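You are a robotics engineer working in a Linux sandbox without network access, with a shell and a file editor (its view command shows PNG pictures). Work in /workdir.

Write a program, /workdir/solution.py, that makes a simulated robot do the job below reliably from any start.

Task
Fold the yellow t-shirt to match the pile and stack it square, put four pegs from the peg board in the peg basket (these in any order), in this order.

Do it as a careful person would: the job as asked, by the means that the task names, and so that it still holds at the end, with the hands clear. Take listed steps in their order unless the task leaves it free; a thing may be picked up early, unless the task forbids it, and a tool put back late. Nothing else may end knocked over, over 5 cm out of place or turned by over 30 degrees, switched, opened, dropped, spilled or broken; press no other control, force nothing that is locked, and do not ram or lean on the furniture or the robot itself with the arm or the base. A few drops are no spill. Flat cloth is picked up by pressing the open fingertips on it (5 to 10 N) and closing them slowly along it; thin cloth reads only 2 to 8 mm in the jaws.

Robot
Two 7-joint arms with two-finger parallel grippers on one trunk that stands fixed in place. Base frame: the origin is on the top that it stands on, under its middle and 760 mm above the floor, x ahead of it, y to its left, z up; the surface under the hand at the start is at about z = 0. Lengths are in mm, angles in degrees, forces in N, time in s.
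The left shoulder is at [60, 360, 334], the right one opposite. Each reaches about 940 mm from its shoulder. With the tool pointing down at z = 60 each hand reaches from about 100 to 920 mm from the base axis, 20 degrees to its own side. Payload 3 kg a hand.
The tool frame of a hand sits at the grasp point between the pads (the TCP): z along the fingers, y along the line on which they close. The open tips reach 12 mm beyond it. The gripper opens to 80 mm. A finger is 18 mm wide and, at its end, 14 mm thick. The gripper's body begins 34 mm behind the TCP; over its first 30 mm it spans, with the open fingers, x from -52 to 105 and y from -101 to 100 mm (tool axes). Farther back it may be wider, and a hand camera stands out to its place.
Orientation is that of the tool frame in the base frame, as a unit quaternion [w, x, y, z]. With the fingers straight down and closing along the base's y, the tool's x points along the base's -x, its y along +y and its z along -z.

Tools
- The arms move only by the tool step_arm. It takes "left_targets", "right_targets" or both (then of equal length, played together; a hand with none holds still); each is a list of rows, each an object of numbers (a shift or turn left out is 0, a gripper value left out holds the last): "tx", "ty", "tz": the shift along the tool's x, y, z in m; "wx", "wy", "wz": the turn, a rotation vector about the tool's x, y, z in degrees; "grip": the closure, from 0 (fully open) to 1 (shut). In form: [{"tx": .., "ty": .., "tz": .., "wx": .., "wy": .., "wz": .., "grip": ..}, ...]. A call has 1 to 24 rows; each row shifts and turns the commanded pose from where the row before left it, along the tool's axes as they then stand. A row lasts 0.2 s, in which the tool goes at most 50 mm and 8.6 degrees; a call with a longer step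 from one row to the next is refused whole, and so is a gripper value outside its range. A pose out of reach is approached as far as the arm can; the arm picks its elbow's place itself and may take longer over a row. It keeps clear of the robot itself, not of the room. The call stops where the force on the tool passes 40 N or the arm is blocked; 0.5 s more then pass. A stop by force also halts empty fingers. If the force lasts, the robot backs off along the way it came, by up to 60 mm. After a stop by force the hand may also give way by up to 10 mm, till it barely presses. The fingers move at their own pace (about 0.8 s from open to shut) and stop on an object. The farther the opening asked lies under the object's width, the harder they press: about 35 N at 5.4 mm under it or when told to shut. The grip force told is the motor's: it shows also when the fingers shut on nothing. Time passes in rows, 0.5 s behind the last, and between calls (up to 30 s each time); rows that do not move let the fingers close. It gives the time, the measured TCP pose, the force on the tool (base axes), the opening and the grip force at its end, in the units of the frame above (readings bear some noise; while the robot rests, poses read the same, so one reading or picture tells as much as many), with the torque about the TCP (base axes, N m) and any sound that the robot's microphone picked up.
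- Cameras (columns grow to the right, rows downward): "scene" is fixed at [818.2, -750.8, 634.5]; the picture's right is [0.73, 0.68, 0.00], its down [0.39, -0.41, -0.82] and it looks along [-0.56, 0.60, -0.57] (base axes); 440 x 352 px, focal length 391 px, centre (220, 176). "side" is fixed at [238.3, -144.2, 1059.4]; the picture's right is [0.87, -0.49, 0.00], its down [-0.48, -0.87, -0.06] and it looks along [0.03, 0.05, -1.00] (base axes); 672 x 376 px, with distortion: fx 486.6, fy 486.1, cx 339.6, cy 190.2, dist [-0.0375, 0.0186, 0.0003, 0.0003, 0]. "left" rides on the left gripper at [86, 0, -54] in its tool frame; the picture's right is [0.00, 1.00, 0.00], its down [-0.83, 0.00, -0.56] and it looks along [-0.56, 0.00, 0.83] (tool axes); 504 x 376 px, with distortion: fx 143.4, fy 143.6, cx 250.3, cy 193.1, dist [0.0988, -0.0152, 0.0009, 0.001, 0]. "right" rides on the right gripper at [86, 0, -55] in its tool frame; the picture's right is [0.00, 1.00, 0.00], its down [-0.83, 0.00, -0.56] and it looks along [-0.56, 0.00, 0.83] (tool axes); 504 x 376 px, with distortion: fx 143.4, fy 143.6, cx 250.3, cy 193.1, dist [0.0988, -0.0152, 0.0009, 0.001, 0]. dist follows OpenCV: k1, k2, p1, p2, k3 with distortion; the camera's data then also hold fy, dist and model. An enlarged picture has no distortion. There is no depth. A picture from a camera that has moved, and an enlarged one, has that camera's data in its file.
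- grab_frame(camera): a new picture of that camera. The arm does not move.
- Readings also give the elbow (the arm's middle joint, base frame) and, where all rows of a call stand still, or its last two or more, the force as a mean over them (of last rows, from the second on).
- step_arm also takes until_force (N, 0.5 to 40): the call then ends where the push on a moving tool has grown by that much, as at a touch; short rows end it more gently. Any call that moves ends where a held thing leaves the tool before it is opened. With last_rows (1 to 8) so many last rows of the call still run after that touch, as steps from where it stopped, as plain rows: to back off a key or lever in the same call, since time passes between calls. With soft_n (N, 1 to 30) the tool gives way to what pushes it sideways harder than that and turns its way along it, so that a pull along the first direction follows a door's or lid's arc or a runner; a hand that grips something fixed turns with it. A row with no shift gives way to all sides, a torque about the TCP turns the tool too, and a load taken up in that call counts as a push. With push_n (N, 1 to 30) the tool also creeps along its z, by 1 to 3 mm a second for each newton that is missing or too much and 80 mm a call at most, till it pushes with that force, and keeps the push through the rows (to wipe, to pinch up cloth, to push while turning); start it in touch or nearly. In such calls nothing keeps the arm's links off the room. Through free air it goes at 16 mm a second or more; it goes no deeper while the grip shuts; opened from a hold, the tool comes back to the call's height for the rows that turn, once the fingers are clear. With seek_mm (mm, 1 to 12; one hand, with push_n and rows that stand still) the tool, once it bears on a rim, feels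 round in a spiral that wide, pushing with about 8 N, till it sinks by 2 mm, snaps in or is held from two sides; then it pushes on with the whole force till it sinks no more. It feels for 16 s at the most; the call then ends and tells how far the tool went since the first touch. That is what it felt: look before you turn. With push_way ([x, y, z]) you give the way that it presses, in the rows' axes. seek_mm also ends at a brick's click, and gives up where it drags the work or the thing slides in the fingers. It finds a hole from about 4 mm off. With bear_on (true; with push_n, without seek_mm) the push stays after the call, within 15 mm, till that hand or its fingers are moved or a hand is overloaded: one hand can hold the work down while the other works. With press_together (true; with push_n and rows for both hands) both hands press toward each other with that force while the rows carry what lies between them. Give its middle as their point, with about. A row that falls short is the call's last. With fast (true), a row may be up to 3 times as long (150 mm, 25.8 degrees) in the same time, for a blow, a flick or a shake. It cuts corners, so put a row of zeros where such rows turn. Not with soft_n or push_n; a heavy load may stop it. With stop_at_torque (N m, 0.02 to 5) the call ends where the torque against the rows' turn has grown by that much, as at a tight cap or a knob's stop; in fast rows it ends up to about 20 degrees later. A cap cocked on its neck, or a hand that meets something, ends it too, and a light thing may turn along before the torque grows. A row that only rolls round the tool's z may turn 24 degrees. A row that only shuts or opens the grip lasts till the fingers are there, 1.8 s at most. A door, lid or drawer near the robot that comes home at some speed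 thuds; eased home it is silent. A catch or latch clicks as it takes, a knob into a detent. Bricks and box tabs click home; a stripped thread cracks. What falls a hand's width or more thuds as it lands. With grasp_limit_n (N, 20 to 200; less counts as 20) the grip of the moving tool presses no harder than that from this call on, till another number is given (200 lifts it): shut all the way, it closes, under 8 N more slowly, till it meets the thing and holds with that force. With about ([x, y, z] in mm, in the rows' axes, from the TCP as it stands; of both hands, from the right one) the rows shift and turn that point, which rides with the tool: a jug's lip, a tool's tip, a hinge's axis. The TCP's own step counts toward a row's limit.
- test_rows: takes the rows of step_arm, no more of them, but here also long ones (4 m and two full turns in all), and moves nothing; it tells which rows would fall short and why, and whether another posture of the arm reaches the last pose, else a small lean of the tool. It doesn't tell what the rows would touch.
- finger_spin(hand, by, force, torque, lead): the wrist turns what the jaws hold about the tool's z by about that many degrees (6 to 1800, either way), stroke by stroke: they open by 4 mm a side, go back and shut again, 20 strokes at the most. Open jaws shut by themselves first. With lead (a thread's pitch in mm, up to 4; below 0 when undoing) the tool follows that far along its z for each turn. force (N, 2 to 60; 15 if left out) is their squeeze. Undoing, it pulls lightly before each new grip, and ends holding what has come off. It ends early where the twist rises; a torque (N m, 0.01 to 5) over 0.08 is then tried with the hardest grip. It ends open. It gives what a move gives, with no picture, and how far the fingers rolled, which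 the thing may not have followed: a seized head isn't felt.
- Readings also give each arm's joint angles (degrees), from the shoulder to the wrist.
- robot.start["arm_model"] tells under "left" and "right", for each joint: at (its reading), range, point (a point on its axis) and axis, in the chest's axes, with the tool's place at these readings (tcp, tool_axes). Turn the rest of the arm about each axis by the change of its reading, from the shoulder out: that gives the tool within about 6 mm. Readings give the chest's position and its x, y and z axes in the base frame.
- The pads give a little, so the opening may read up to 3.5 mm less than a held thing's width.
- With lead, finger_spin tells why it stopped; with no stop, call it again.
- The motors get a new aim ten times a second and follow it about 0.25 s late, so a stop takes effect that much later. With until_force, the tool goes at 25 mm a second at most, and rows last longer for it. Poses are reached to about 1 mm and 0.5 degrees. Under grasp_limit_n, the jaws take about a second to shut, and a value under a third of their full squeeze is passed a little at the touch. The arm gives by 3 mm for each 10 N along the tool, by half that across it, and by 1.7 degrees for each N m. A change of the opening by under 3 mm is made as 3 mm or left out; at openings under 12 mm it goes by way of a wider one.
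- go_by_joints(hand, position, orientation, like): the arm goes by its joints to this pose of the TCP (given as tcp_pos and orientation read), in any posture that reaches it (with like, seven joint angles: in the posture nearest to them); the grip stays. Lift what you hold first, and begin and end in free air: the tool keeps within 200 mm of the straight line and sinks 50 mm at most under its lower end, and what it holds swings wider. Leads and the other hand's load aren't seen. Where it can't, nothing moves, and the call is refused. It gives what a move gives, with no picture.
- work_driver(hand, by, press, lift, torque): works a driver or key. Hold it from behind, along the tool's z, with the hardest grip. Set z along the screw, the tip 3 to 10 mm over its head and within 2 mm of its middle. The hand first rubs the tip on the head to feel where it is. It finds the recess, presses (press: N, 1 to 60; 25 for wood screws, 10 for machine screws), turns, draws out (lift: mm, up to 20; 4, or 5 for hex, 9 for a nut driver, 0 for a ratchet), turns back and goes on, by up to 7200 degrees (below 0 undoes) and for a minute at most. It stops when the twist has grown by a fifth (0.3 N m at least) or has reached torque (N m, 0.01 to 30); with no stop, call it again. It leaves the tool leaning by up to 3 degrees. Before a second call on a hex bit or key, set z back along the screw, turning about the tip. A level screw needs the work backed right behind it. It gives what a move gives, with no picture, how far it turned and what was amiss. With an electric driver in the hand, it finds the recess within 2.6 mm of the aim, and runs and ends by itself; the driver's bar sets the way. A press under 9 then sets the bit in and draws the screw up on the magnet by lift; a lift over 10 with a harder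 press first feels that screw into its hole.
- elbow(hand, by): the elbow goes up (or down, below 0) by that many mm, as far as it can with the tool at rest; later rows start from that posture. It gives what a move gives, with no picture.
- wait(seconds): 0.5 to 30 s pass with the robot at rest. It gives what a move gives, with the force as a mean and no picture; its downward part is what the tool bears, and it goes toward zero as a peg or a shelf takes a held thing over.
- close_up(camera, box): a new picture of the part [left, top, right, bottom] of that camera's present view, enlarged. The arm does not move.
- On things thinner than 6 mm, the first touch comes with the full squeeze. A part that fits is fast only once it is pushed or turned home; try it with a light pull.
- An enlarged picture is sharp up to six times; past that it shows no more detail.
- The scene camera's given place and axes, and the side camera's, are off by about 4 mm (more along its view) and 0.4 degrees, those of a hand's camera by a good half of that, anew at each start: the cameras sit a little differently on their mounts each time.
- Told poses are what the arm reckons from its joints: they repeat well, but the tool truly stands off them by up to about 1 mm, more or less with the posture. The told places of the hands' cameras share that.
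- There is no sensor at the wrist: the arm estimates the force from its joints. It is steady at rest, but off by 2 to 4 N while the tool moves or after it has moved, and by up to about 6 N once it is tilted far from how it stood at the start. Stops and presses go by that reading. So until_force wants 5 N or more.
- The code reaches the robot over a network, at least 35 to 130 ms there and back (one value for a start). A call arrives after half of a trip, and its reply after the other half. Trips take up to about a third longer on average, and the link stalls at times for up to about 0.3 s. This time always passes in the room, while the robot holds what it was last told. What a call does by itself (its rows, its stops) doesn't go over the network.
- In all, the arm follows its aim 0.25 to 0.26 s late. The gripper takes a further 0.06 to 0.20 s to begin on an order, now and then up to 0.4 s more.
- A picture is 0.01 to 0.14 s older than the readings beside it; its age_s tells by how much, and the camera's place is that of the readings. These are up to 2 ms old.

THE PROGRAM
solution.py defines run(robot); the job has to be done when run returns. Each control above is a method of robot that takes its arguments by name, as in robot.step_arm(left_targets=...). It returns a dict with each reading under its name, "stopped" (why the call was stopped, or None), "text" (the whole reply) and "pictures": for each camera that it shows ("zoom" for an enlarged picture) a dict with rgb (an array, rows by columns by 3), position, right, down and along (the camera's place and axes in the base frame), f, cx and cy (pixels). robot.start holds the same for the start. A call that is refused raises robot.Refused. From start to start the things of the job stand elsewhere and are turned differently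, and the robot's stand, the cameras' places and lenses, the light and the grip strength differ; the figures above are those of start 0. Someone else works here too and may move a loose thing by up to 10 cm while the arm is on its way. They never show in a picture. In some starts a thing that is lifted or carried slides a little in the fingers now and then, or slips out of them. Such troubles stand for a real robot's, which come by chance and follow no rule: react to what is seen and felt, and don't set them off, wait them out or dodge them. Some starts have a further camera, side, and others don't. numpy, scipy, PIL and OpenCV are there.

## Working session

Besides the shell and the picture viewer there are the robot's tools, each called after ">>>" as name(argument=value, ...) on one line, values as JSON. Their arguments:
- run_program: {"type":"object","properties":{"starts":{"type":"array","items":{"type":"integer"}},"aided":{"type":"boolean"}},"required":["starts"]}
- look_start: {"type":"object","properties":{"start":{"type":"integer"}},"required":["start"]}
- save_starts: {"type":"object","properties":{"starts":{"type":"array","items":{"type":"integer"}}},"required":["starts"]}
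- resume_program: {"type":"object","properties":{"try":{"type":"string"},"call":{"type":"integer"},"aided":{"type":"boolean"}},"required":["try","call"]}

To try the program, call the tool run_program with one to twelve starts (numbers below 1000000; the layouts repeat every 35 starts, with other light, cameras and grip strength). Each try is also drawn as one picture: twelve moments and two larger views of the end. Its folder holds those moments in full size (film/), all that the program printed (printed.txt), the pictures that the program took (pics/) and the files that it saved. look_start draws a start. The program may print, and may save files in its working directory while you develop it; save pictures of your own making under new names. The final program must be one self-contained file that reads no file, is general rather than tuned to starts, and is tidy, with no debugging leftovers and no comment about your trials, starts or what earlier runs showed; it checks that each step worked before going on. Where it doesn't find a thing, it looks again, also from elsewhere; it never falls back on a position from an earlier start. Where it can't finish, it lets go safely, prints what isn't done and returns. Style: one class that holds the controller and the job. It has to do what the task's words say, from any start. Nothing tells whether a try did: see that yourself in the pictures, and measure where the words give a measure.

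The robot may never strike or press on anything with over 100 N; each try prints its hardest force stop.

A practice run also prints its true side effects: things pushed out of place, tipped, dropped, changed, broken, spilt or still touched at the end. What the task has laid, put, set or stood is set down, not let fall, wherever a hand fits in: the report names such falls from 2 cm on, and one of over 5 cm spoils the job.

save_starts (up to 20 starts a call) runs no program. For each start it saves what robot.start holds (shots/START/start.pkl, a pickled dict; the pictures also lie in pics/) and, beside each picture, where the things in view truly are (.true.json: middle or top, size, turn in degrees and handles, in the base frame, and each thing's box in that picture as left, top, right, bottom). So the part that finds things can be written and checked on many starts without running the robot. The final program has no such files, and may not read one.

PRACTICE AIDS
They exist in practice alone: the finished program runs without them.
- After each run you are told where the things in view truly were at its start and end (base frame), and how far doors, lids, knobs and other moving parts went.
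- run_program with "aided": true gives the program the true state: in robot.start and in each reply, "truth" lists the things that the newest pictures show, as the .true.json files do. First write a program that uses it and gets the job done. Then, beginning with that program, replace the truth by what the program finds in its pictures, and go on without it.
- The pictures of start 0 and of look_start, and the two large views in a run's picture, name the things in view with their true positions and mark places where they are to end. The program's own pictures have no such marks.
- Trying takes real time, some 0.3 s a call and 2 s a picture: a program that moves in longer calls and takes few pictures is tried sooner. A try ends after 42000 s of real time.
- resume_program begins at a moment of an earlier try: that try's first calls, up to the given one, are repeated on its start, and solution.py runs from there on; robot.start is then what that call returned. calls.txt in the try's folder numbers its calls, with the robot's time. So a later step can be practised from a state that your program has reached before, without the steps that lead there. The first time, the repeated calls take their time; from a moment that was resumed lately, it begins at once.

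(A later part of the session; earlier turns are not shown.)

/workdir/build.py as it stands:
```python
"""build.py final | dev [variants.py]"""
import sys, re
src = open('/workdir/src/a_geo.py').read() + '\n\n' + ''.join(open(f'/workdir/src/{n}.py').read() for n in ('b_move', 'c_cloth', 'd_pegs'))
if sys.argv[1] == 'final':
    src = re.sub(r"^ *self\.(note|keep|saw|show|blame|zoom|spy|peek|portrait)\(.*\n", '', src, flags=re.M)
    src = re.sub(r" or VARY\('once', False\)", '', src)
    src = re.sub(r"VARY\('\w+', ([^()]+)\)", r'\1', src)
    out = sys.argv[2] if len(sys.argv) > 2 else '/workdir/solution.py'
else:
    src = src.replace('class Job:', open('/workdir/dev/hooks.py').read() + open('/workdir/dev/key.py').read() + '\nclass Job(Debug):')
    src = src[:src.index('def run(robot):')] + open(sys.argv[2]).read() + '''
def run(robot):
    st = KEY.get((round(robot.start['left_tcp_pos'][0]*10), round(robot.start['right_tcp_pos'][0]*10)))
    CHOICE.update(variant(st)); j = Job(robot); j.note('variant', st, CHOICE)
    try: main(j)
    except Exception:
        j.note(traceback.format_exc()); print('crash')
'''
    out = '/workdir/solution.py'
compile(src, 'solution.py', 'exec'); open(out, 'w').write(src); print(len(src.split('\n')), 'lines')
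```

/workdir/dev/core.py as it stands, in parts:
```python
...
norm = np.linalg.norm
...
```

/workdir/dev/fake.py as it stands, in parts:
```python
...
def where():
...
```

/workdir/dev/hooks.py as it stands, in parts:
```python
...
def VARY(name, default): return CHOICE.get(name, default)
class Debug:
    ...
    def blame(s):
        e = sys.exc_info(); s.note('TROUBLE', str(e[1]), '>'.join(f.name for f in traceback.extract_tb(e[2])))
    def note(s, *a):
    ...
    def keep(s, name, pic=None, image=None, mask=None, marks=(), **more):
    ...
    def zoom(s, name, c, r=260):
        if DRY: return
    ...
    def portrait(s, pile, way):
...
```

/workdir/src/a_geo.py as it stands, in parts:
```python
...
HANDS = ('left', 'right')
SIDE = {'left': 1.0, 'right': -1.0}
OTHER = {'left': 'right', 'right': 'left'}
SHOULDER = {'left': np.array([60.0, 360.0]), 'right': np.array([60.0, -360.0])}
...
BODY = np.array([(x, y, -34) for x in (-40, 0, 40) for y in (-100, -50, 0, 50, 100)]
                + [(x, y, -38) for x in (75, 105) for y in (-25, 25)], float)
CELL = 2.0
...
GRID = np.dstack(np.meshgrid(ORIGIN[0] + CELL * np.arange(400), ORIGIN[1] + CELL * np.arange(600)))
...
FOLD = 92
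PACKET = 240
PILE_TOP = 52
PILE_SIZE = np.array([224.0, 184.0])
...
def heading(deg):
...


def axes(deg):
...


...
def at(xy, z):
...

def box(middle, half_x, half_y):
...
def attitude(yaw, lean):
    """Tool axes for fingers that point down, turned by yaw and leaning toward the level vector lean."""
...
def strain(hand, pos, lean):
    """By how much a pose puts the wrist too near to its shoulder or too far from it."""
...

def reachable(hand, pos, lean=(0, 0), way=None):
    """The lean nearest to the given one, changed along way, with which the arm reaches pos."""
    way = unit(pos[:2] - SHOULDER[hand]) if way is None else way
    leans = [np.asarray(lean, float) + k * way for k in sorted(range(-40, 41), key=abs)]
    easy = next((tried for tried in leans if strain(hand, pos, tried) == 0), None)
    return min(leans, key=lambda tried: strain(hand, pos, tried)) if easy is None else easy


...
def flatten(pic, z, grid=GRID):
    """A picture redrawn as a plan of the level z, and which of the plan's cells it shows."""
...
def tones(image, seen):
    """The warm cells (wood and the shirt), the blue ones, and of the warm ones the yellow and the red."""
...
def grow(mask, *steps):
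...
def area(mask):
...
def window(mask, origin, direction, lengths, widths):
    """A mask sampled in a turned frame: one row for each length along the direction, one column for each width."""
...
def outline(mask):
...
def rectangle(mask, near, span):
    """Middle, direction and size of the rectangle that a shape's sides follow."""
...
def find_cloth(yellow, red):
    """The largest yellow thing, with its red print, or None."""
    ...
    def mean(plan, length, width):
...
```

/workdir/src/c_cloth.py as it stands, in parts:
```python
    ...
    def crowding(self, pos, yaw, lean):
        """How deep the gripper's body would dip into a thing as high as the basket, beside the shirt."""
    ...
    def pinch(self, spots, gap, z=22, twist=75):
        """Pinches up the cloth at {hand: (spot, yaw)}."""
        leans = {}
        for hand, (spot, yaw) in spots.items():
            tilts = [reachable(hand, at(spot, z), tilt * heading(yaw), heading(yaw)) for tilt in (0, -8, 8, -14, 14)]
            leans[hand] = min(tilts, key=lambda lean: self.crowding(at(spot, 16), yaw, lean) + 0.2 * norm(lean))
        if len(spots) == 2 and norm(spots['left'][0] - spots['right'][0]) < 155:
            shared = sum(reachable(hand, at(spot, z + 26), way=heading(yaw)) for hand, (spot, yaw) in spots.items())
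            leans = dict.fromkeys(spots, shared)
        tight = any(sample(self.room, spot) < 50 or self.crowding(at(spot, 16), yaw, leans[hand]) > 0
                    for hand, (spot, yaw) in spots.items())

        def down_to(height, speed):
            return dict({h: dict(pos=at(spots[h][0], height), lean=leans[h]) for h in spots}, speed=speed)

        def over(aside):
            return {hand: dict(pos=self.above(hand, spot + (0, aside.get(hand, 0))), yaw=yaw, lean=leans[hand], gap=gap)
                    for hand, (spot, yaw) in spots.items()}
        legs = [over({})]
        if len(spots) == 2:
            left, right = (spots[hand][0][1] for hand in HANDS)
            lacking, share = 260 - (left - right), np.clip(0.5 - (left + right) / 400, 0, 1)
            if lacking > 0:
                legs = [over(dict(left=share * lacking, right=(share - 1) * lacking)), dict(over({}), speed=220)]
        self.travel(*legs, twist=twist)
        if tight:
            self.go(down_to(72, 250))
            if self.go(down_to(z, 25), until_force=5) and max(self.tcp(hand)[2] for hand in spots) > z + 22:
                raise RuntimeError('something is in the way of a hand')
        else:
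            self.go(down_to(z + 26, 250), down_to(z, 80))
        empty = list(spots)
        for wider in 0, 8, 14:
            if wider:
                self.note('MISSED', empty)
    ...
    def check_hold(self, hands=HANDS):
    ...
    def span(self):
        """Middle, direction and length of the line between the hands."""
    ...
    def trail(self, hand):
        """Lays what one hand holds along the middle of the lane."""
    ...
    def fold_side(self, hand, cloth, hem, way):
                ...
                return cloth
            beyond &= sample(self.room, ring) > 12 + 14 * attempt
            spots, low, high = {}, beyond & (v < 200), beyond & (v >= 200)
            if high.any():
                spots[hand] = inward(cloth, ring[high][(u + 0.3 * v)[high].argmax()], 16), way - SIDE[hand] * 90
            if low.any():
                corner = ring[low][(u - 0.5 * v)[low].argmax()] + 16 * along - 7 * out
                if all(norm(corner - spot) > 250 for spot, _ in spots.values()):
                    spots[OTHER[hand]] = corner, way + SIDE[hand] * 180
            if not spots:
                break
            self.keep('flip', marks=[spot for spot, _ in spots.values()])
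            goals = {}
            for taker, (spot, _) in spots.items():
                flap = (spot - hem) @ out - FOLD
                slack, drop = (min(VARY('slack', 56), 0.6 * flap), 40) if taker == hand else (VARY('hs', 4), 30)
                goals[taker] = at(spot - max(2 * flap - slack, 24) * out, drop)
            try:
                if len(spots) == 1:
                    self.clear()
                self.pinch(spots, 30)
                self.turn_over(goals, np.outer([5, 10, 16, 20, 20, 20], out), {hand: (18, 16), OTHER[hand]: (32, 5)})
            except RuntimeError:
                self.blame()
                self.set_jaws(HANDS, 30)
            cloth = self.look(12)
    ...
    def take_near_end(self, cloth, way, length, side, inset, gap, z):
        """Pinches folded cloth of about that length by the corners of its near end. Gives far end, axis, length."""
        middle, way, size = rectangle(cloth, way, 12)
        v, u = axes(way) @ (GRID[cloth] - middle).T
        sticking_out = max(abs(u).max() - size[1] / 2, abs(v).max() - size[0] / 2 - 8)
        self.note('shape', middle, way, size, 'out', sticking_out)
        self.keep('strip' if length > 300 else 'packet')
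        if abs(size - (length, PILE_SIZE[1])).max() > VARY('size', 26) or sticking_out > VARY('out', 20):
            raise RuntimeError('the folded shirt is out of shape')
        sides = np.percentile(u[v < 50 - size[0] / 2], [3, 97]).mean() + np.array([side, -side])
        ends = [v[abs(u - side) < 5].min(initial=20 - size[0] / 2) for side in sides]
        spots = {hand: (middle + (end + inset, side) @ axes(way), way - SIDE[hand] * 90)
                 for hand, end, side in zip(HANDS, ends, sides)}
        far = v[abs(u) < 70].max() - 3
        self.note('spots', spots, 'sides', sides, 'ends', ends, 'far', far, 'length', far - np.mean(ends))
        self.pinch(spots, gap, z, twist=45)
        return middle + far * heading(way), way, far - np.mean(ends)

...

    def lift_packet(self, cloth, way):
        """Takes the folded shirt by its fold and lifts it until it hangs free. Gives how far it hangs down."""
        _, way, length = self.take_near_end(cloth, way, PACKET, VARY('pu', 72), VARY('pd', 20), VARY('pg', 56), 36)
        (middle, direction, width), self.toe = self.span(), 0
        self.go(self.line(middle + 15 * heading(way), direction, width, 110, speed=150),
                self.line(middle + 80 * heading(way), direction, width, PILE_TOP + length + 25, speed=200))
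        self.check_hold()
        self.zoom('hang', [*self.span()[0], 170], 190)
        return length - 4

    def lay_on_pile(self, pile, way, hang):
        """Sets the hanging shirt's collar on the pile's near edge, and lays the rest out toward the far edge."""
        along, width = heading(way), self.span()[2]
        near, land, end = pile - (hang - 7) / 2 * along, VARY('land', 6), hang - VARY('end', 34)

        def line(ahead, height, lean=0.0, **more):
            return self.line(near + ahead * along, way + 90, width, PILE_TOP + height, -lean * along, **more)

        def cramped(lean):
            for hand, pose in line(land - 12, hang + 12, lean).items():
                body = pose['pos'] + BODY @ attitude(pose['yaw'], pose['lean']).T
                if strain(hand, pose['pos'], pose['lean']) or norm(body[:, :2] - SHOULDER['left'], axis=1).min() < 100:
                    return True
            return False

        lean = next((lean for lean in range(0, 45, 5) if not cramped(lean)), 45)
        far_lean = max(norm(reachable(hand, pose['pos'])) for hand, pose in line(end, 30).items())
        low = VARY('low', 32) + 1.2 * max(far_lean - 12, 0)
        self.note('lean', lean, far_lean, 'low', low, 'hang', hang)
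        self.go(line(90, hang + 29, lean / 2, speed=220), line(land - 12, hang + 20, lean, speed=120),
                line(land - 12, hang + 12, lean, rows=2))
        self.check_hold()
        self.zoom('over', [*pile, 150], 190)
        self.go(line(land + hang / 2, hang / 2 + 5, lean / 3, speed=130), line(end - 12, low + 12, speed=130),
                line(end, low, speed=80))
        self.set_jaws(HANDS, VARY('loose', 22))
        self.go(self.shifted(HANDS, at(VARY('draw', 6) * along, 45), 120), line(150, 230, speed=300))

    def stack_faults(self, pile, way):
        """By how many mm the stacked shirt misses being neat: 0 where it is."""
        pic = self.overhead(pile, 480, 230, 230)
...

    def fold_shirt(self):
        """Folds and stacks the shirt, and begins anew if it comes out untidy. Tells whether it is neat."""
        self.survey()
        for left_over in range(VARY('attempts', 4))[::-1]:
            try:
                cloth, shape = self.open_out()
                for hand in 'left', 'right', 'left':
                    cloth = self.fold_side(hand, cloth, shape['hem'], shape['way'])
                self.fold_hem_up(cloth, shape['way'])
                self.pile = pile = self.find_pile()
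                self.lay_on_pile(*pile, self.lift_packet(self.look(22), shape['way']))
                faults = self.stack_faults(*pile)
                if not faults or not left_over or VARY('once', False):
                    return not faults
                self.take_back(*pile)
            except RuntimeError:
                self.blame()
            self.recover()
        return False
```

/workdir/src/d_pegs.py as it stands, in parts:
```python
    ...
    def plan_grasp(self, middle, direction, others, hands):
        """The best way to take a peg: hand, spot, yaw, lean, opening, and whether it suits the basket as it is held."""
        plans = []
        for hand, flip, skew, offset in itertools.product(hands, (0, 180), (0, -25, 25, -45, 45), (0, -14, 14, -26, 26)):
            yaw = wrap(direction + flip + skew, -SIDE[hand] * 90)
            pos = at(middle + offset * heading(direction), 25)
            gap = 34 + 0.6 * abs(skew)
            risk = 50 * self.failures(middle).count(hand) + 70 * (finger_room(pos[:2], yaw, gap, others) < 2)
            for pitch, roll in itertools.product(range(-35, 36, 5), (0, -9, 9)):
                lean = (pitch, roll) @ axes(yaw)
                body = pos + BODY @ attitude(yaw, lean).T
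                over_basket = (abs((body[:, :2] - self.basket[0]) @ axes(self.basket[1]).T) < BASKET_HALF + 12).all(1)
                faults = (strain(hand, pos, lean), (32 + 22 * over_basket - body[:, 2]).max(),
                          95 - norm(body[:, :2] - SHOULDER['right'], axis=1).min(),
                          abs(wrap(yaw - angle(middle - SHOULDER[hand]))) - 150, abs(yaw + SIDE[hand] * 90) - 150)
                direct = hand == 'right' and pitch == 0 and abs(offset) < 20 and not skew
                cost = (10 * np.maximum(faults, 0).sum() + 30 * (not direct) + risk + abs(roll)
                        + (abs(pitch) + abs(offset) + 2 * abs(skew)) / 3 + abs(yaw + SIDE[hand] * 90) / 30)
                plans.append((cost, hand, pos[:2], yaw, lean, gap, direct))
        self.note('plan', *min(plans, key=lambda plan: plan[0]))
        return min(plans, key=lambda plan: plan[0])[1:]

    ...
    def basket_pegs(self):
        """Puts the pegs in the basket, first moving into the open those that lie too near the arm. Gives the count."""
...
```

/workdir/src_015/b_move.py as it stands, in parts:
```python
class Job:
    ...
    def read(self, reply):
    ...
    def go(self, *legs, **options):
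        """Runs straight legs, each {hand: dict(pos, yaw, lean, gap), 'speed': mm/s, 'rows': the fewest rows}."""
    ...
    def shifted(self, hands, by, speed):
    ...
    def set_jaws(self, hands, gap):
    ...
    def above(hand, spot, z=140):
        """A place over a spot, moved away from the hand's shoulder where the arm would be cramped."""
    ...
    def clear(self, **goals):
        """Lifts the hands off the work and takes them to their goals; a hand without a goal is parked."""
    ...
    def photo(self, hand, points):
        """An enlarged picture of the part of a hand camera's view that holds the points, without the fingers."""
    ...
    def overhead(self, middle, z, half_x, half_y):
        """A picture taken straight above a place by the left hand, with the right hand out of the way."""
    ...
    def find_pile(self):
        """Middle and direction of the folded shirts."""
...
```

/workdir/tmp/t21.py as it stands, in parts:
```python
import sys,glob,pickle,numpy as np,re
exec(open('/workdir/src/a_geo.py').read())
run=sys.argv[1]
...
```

```bash
cd /workdir; cp -r src src_016; python3 - <<'E'
import re
p='src/c_cloth.py'; s=open(p).read()
def rep(a,b):
    global s
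    assert s.count(a)==1,(s.count(a),a); s=s.replace(a,b)
# pinch at any height
rep("key=lambda lean: self.crowding(at(spot, 16), yaw, lean) + 0.2 * norm(lean))","key=lambda lean: self.crowding(at(spot, low), yaw, lean) + 0.2 * norm(lean))")
rep("""        leans = {}
        for hand, (spot, yaw) in spots.items():""","""        leans, low = {}, max(z - 20, 16)
        for hand, (spot, yaw) in spots.items():""")
rep("self.crowding(at(spot, 16), yaw, leans[hand]) > 0","self.crowding(at(spot, low), yaw, leans[hand]) > 0")
rep("self.go(down_to(72, 250))","self.go(down_to(max(z + 26, 72), 250))")
# hem hand
rep("""                    spots[OTHER[hand]] = corner, way + SIDE[hand] * 180
""","""                    yaws = way + SIDE[hand] * np.array([180, 168, 156, 144])
                    roomy = (yaw for yaw in yaws if off_stand(hand, at(corner, 0), yaw, (0, 0)) > 112)
                    spots[OTHER[hand]] = corner, next(roomy, yaws[-1])
""")
rep("""                flap = (spot - hem) @ out - FOLD
                slack, drop = (min(VARY('slack', 56), 0.6 * flap), 40) if taker == hand else (VARY('hs', 4), 30)
                goals[taker] = at(spot - max(2 * flap - slack, 24) * out, drop)
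""","""                along_side, flap = axes(way)[0] @ (spot - hem), (spot - hem) @ out - FOLD
                if taker == hand:
                    goals[taker] = at(spot - max(2 * flap - min(VARY('slack', 56), 0.6 * flap), 24) * out, 40)
                else:
                    run = min(2 * flap + np.interp(along_side, (40, 160), (60, 0)), max(2 * flap - 4, VARY('run', 126)))
                    goals[taker] = at(spot - run * out, 30)
""")
rep("Gives far end, axis, length.","Gives far end, axis, sides' lengths.")
rep("return middle + far * heading(way), way, far - np.mean(ends)","return middle + far * heading(way), way, far - np.array(ends)")
i=s.index("    def lift_packet"); j=s.index("    def fold_shirt")
s=s[:i]+'''    def lift_packet(self, cloth, way):
        """Takes the folded shirt by its fold and lifts it until it hangs free. Gives how far below each hand."""
        _, way, lengths = self.take_near_end(cloth, way, PACKET, VARY('pu', 72), VARY('pd', 16), VARY('pg', 44), 36)
        (middle, direction, width), self.toe = self.span(), 0
        self.go(self.line(middle + 15 * heading(way), direction, width, 110, speed=150),
                self.line(middle + 80 * heading(way), direction, width, PILE_TOP + lengths.mean() + 35, speed=200))
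        self.check_hold()
        self.zoom('hang', [*self.span()[0], 170], 190)
        return lengths + 21

    def collar_end(self, pile, way):
        """Where the collar end of the half-laid shirt lies, along the pile and across it, or None."""
        lengths, widths, found = np.arange(-190, 0, CELL), np.arange(0, 170, CELL), []
        for hand in HANDS:
            corner = pile + (-100, SIDE[hand] * 75) @ axes(way)
            image, seen = flatten(self.photo(hand, np.add(box(corner, 140, 140), (0, 0, PILE_TOP))), PILE_TOP + 8)
            yellow = grow(tones(image, seen)[2], 2, -6, 4)
            self.keep('half' + hand[0], image=image, mask=yellow)
            shape = window(yellow, pile, way, lengths, SIDE[hand] * widths)
            tip = (shape.sum(1) > 4).argmax()
            if not 0 < tip < 65:
                return None
            sides = widths[::-1][shape[tip + 14:tip + 27, ::-1].argmax(1)]
            found.append((lengths[tip], SIDE[hand] * np.median(sides)))
        self.note('collar end', found)
        return np.mean(found, 0) if 130 < found[0][1] - found[1][1] < 230 else None

    def lay_on_pile(self, pile, way, hangs):
        """Sets the hanging shirt's collar on the pile's near edge, true to it, and lays the rest out away from it."""
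        along, width, tip, low = heading(way), self.span()[2], 8 - hangs.mean() / 2, VARY('low', 42)

        def line(laid, lean=0.0, ahead=0.0, **more):
            heights = low + (hangs + 12 - low) * (1 - laid)
            return dict({hand: dict(pos=at(pile + (tip + ahead + run, SIDE[hand] * width / 2) @ axes(way), PILE_TOP + z),
                                    yaw=way - SIDE[hand] * 90, lean=-lean * along)
                         for hand, run, z in zip(HANDS, hangs + VARY('c', 8) - heights, heights)}, **more)

        def cramped(lean):
            return any(strain(hand, pose['pos'], pose['lean']) or off_stand('left', **pose) < 100
                       for hand, pose in line(0, lean).items())

        lean = next((lean for lean in range(0, 45, 5) if not cramped(lean)), 45)
        low += 1.2 * max(max(norm(reachable(hand, pose['pos'])) for hand, pose in line(1).items()) - 20, 0)
        self.note('lean', lean, 'low', low, 'hangs', hangs, 'tip', tip)
        self.go(line(0, lean / 2, 100, speed=220))
        for left_over in 2, 1, 0:
            self.go(line(0, lean, speed=120), line(0, lean, rows=2), line(0.58, lean / 3, speed=130))
            self.check_hold()
            end = self.collar_end(pile, way) if left_over else None
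            if end is None or (abs(end - (tip, 0)) < (11, 9)).all():
                break
            self.go(line(0, lean, speed=150))
            hangs = hangs - np.clip(end[0] - tip, -30, 30) - np.clip(0.38 * end[1], -14, 14) * np.array([1, -1])
        self.go(line(0.94, speed=130), line(1, speed=80))
        self.set_jaws(HANDS, VARY('loose', 22))
        self.go(self.shifted(HANDS, at(VARY('draw', 6) * along, 45), 120), line(0.1, ahead=130, speed=300))

    def stack_faults(self, pile, way):
        """By how many mm the stacked shirt misses being neat: 0 where it is. Each side is seen from right above."""
        views = []
        for side in 1, -1:
            pic = self.overhead(pile + side * 100 * heading(way + 90) + (20, -59), 480, 250, 250)
            image, seen = flatten(pic, PILE_TOP + 16)
            views.append(tones(image, seen)[1:])
            self.keep('stack' if side > 0 else 'stackr', pic, image, views[-1][1])
        blue, yellow, red = np.where((GRID - pile) @ heading(way + 90) > 0, *views)
        cloth = find_cloth(yellow, red)
        self.portrait(pile, way)
        if cloth is None or area(cloth & red) < 800:
            return np.inf
        if area(grow(blue, -4) & ~grow(cloth, 26) & (norm(GRID - pile, axis=2) < 170)) > 600:
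            return np.inf
        cloth = grow(cloth, -2)
        middle, direction, size = rectangle(cloth, way, 15)
        shape = middle + np.array(box((0, 0), *size / 2))[:, :2] @ axes(direction)
        edges = abs(abs((shape - pile) @ axes(way).T) - PILE_SIZE / 2).max()
        sticking_out = (abs((outline(cloth) - middle) @ axes(direction).T) - size / 2).max(0)
        off_middle = abs((GRID[cloth & red].mean(0) - middle) @ heading(direction + 90))
        self.note('stack', (middle - pile) @ axes(way).T, direction - way, size, 'edges', edges, 'out', sticking_out, 'red', area(cloth & red), off_middle)
        return max(edges - 22, *(abs(size - PILE_SIZE) - 22), *(sticking_out - (17, 13)), off_middle - 20, 0)

    def take_back(self, pile, way):
        """Takes the stacked shirt off the pile by its top layer and lays it in the lane again."""
        spot = pile + 50 * heading(way)
        self.clear(left=dict(pos=at(spot, 200), yaw=way - 90, gap=36))
        self.pinch(dict(left=(spot, way - 90)), 36, PILE_TOP + 40)
        self.trail('left')

'''+s[j:]
open(p,'w').write(s)
p='src/a_geo.py'; s=open(p).read()
rep("PACKET = 240","PACKET = 236")
rep('''def reachable(''','''def off_stand(hand, pos, yaw, lean):
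    """How far a gripper's body at a pose stays from the axis of that hand's arm stand."""
    return norm((pos + BODY @ attitude(yaw, lean).T)[:, :2] - SHOULDER[hand], axis=1).min()


def reachable(''')
open(p,'w').write(s)
p='src/d_pegs.py'; s=open(p).read()
rep("95 - norm(body[:, :2] - SHOULDER['right'], axis=1).min(),","95 - off_stand('right', pos, yaw, lean),")
open(p,'w').write(s)
E
cat > tmp/t22.py <<'E'
exec(open('/workdir/src/a_geo.py').read())
for hand,c in (('left',(170,200)),('right',(170,-200)),('left',(190,160))):
    print([round(off_stand(hand,at(c,0),SIDE[hand]*y,(0,0))) for y in (204,192,180,168,156,144)])
E
python3 tmp/t22.py; cat tmp/dry10.py | head -60
```

```text
[91, 86, 92, 106, 126, 144]
[91, 86, 92, 106, 126, 144]
[136, 131, 135, 146, 163, 183]
import sys,os,pickle,glob,json,numpy as np,cv2
sys.path[:0]=['/workdir','/workdir/dev']; os.chdir('/workdir/tmp/dry')
from fake import Fake; import solution as S; from solution import *
S.DRY=True
def poly(P):
    m=np.zeros(GRID.shape[:2],np.uint8); cv2.fillPoly(m,[np.round((np.array(P)-ORIGIN)/CELL).astype(np.int32)],1); return m>0
half=[(0,155),(260,155),(237,181),(310,236),(390,130),(420,55)]
for run,pile in (('008_start9',((320,387),-17)),('008_start1',((347,385),-9)),('008_start26',((395,399),-24)),('008_start4',((369,343),31)),('009_start19',((378,377),17))):
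    st=int(run[9:]); d=pickle.load(open(f'/workdir/runs/{run}/01_survey.pkl','rb'))
    r=Fake(st,lambda s,c:(d['pic'],d['truth'])); j=Job(r); j.keep=lambda *a,**k:None; j.survey(); print('==',st,j.edge,j.lane)
    m=j.look(); r.taut=440; j.shake(m,None); j.look(); r.taut=1e9; print('spread',r.r['time_s'])
    j.turn(np.array([340,j.mid+140]),np.array([350,j.mid-140])); j.look(); print('turn',r.r['time_s'],j.ends)
    j.lay_by_hem(j.ends[1],j.ends[0]); j.look(); print('lay',r.r['time_s'],j.ends)
    j.lay_by_hem(*j.ends); j.look(); print('lay2',r.r['time_s'],j.ends)
    e=j.ends
    way=angle(e[0]-e[1])-90; o=np.mean(e,0)-12*heading(way); m=poly([o+(v,u)@axes(way) for v,u in half]+[o+(v,-u)@axes(way) for v,u in half[::-1]])
    U=(GRID-o)@heading(way+90); V=(GRID-o)@heading(way); ms=[m&(U<93),m&(abs(U)<93),m&(abs(U)<93)&(V>180)]
    def look(z=0): j.overhead((360,j.mid),560,300,300); return ms.pop(0)
    j.look=look
    for h in HANDS: m=j.fold_side(h,m,o,way)
    print('flips',r.r['time_s']); j.fold_hem_up(m,way); j.overhead(pile[0],480,230,230); j.lay_on_pile(np.array(pile[0],float),pile[1],j.lift_packet(j.look(),way)); j.overhead(pile[0],480,230,230); print('stack',r.r['time_s']); j.take_back(np.array(pile[0],float),pile[1]); print('back',r.r['time_s'])
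```

```bash
cd /workdir; python3 - <<'E'
p='src/c_cloth.py'; s=open(p).read()
def rep(a,b):
    global s
    assert s.count(a)==1,(s.count(a),a); s=s.replace(a,b)
rep("""        sides = np.percentile(u[v < 50 - size[0] / 2], [3, 97]).mean() + np.array([side, -side])
""","""        low, high = np.percentile(u[v < 50 - size[0] / 2], [3, 97])
        sides = (low + high) / 2 + min(side, (high - low) / 2 - 11) * np.array([1, -1])
""")
rep("self.pile = pile = self.find_pile()","pile = self.find_pile()")
open(p,'w').write(s)
E
cat > dev/v17.py <<'E'
def variant(st):
    k={1:dict(),3:dict(),9:dict(),18:dict(run=140),26:dict(),28:dict(run=140),34:dict(run=140),5:dict(low=48),7:dict(),12:dict(run=140,low=48),21:dict(),19:dict()}.get(st,{})
    return dict(**k,attempts=2 if st in (1,3,18,28,34) else 1,looks=10,size=36,out=30)
def main(j):
    try:
        j.note('RESULT', j.fold_shirt())
    except RuntimeError: j.blame()
    if time.time()-j.t0<4800: print('pegs',j.basket_pegs())
    j.clear()
E
python3 build.py dev dev/v17.py; sed -i 's/j.overhead(pile\[0\],480,230,230); print(.stack./j.portrait=lambda *a:None; j.stack_faults(np.array(pile[0],float),pile[1]); print("stack"/' tmp/dry10.py; rm -f tmp/dry/log.txt; timeout 550 python3 tmp/dry10.py 2>&1 | tail -50; grep -c . tmp/dry/log.txt; grep -E 'CLOSE|REACH|TROUBLE|lean |collar' tmp/dry/log.txt | head -30
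```

```text
1305 lines
spread 26.650000000000002
turn 43.3 [array([249.91071418, -61.99991406]), array([530.08920785, -61.99993958])]
lay 63.0 [array([174.99990344, 190.9999951 ]), array([ 174.99962407, -101.00008485])]
lay2 83.30000000000001 [array([175.00005124, 191.00006965]), array([ 175.00012795, -101.00044019])]
JOINTS fold_side>look>overhead>clear>repose>go_by_joints left [340.  28. 560.] [ 52. -12.   2.  97.  -9. 107. -38.] 0
flips 122.39999999999995
CLOSE lay_on_pile 20 arms L2 R3 [array([368., 448., 300.]), array([325., 310., 299.])]
stack 165.79999999999995
back 182.0999999999999
== 1 624.0 (np.float64(-300.0), np.float64(184.0))
spread 24.6
turn 41.25 [array([530.0891807 ,  42.00006075]), array([249.91054114,  42.00010911])]
lay 61.15 [array([227.26095794, 125.20017053]), array([ 196.73903704, -165.20010883])]
lay2 81.45000000000002 [array([227.26134182, 125.20045284]), array([ 196.73878988, -165.20024671])]
JOINTS fold_side>look>overhead>clear>repose>go_by_joints right [ 400. -400.  340.] [ -7. -38.  -0. 153.  -0.  65. -87.] 0
flips 120.54999999999997
stack 164.94999999999993
back 181.6499999999999
== 26 624.0 (np.float64(-190.0), np.float64(250.0))
spread 26.450000000000006
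turn 43.1 [array([249.91083551, -68.9999483 ]), array([530.08917239, -69.00001423])]
lay 63.0 [array([232.31932493, 189.5791746 ]), array([191.68065343, -99.57919294])]
lay2 81.05000000000001 [array([232.31955097, 189.57916285]), array([191.68077346, -99.57962765])]
JOINTS fold_side>look>overhead>clear>repose>go_by_joints left [340.  21. 560.] [ 53. -11.   2.  96.  -9. 107. -37.] 0
flips 119.74999999999999
CLOSE lay_on_pile 16 arms L2 R3 [array([310., 516., 323.]), array([251., 384., 323.])]
CLOSE lay_on_pile 19 arms L2 R3 [array([506., 428., 108.]), array([448., 297., 108.])]
CLOSE lay_on_pile>set_jaws 21 arms L2 R3 [array([519., 423.,  94.]), array([460., 291.,  94.])]
CLOSE lay_on_pile 15 arms L2 R3 [array([449., 454., 300.]), array([391., 322., 300.])]
stack 163.35000000000002
back 179.85
== 4 570.0 (np.float64(-240.0), np.float64(252.0))
spread 25.400000000000002
turn 42.25 [array([249.9109725 , -92.99991417]), array([530.08909163, -92.99990736])]
lay 62.15 [array([174.99997432, 140.99983659]), array([ 174.99999697, -151.00002757])]
lay2 82.65 [array([175.00000527, 141.00023949]), array([ 174.99979469, -151.00021885])]
JOINTS fold_side>look>overhead>clear>repose>go_by_joints right [ 400. -400.  340.] [ -7. -38.  -0. 153.  -0.  65. -87.] 0
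JOINTS fold_side>look>overhead>clear>repose>go_by_joints left [340.  -3. 560.] [ 55.  -7.   2.  92.  -8. 108. -35.] 0
flips 121.54999999999995
stack 163.94999999999996
back 180.24999999999991
== 19 624.0 (np.float64(-280.0), np.float64(146.0))
spread 25.2
turn 41.849999999999994 [array([530.08923466,  34.99991823]), array([249.91063326,  34.99989157])]
lay 61.54999999999999 [array([237.35256784, 143.78175308]), array([ 186.64734975, -143.78187511])]
lay2 79.60000000000001 [array([237.35252263, 143.78188243]), array([ 186.6473901 , -143.78175983])]
JOINTS fold_side>look>overhead>clear>repose>go_by_joints left [340. -75. 560.] [ 60.   5.   1.  77.  -8. 111. -31.] 0
flips 118.69999999999996
stack 162.89999999999995
back 179.7999999999999
446
    lean 45 low 42.0 hangs [259.1, 257.9] tip -121.3
    lean 45 low 42.0 hangs [258.4, 259.2] tip -121.4
    lean 35 low 42.0 hangs [259.2, 259.0] tip -121.6
    lean 45 low 42.0 hangs [257.1, 255.9] tip -120.3
    lean 20 low 42.0 hangs [259.3, 259.0] tip -121.6
```

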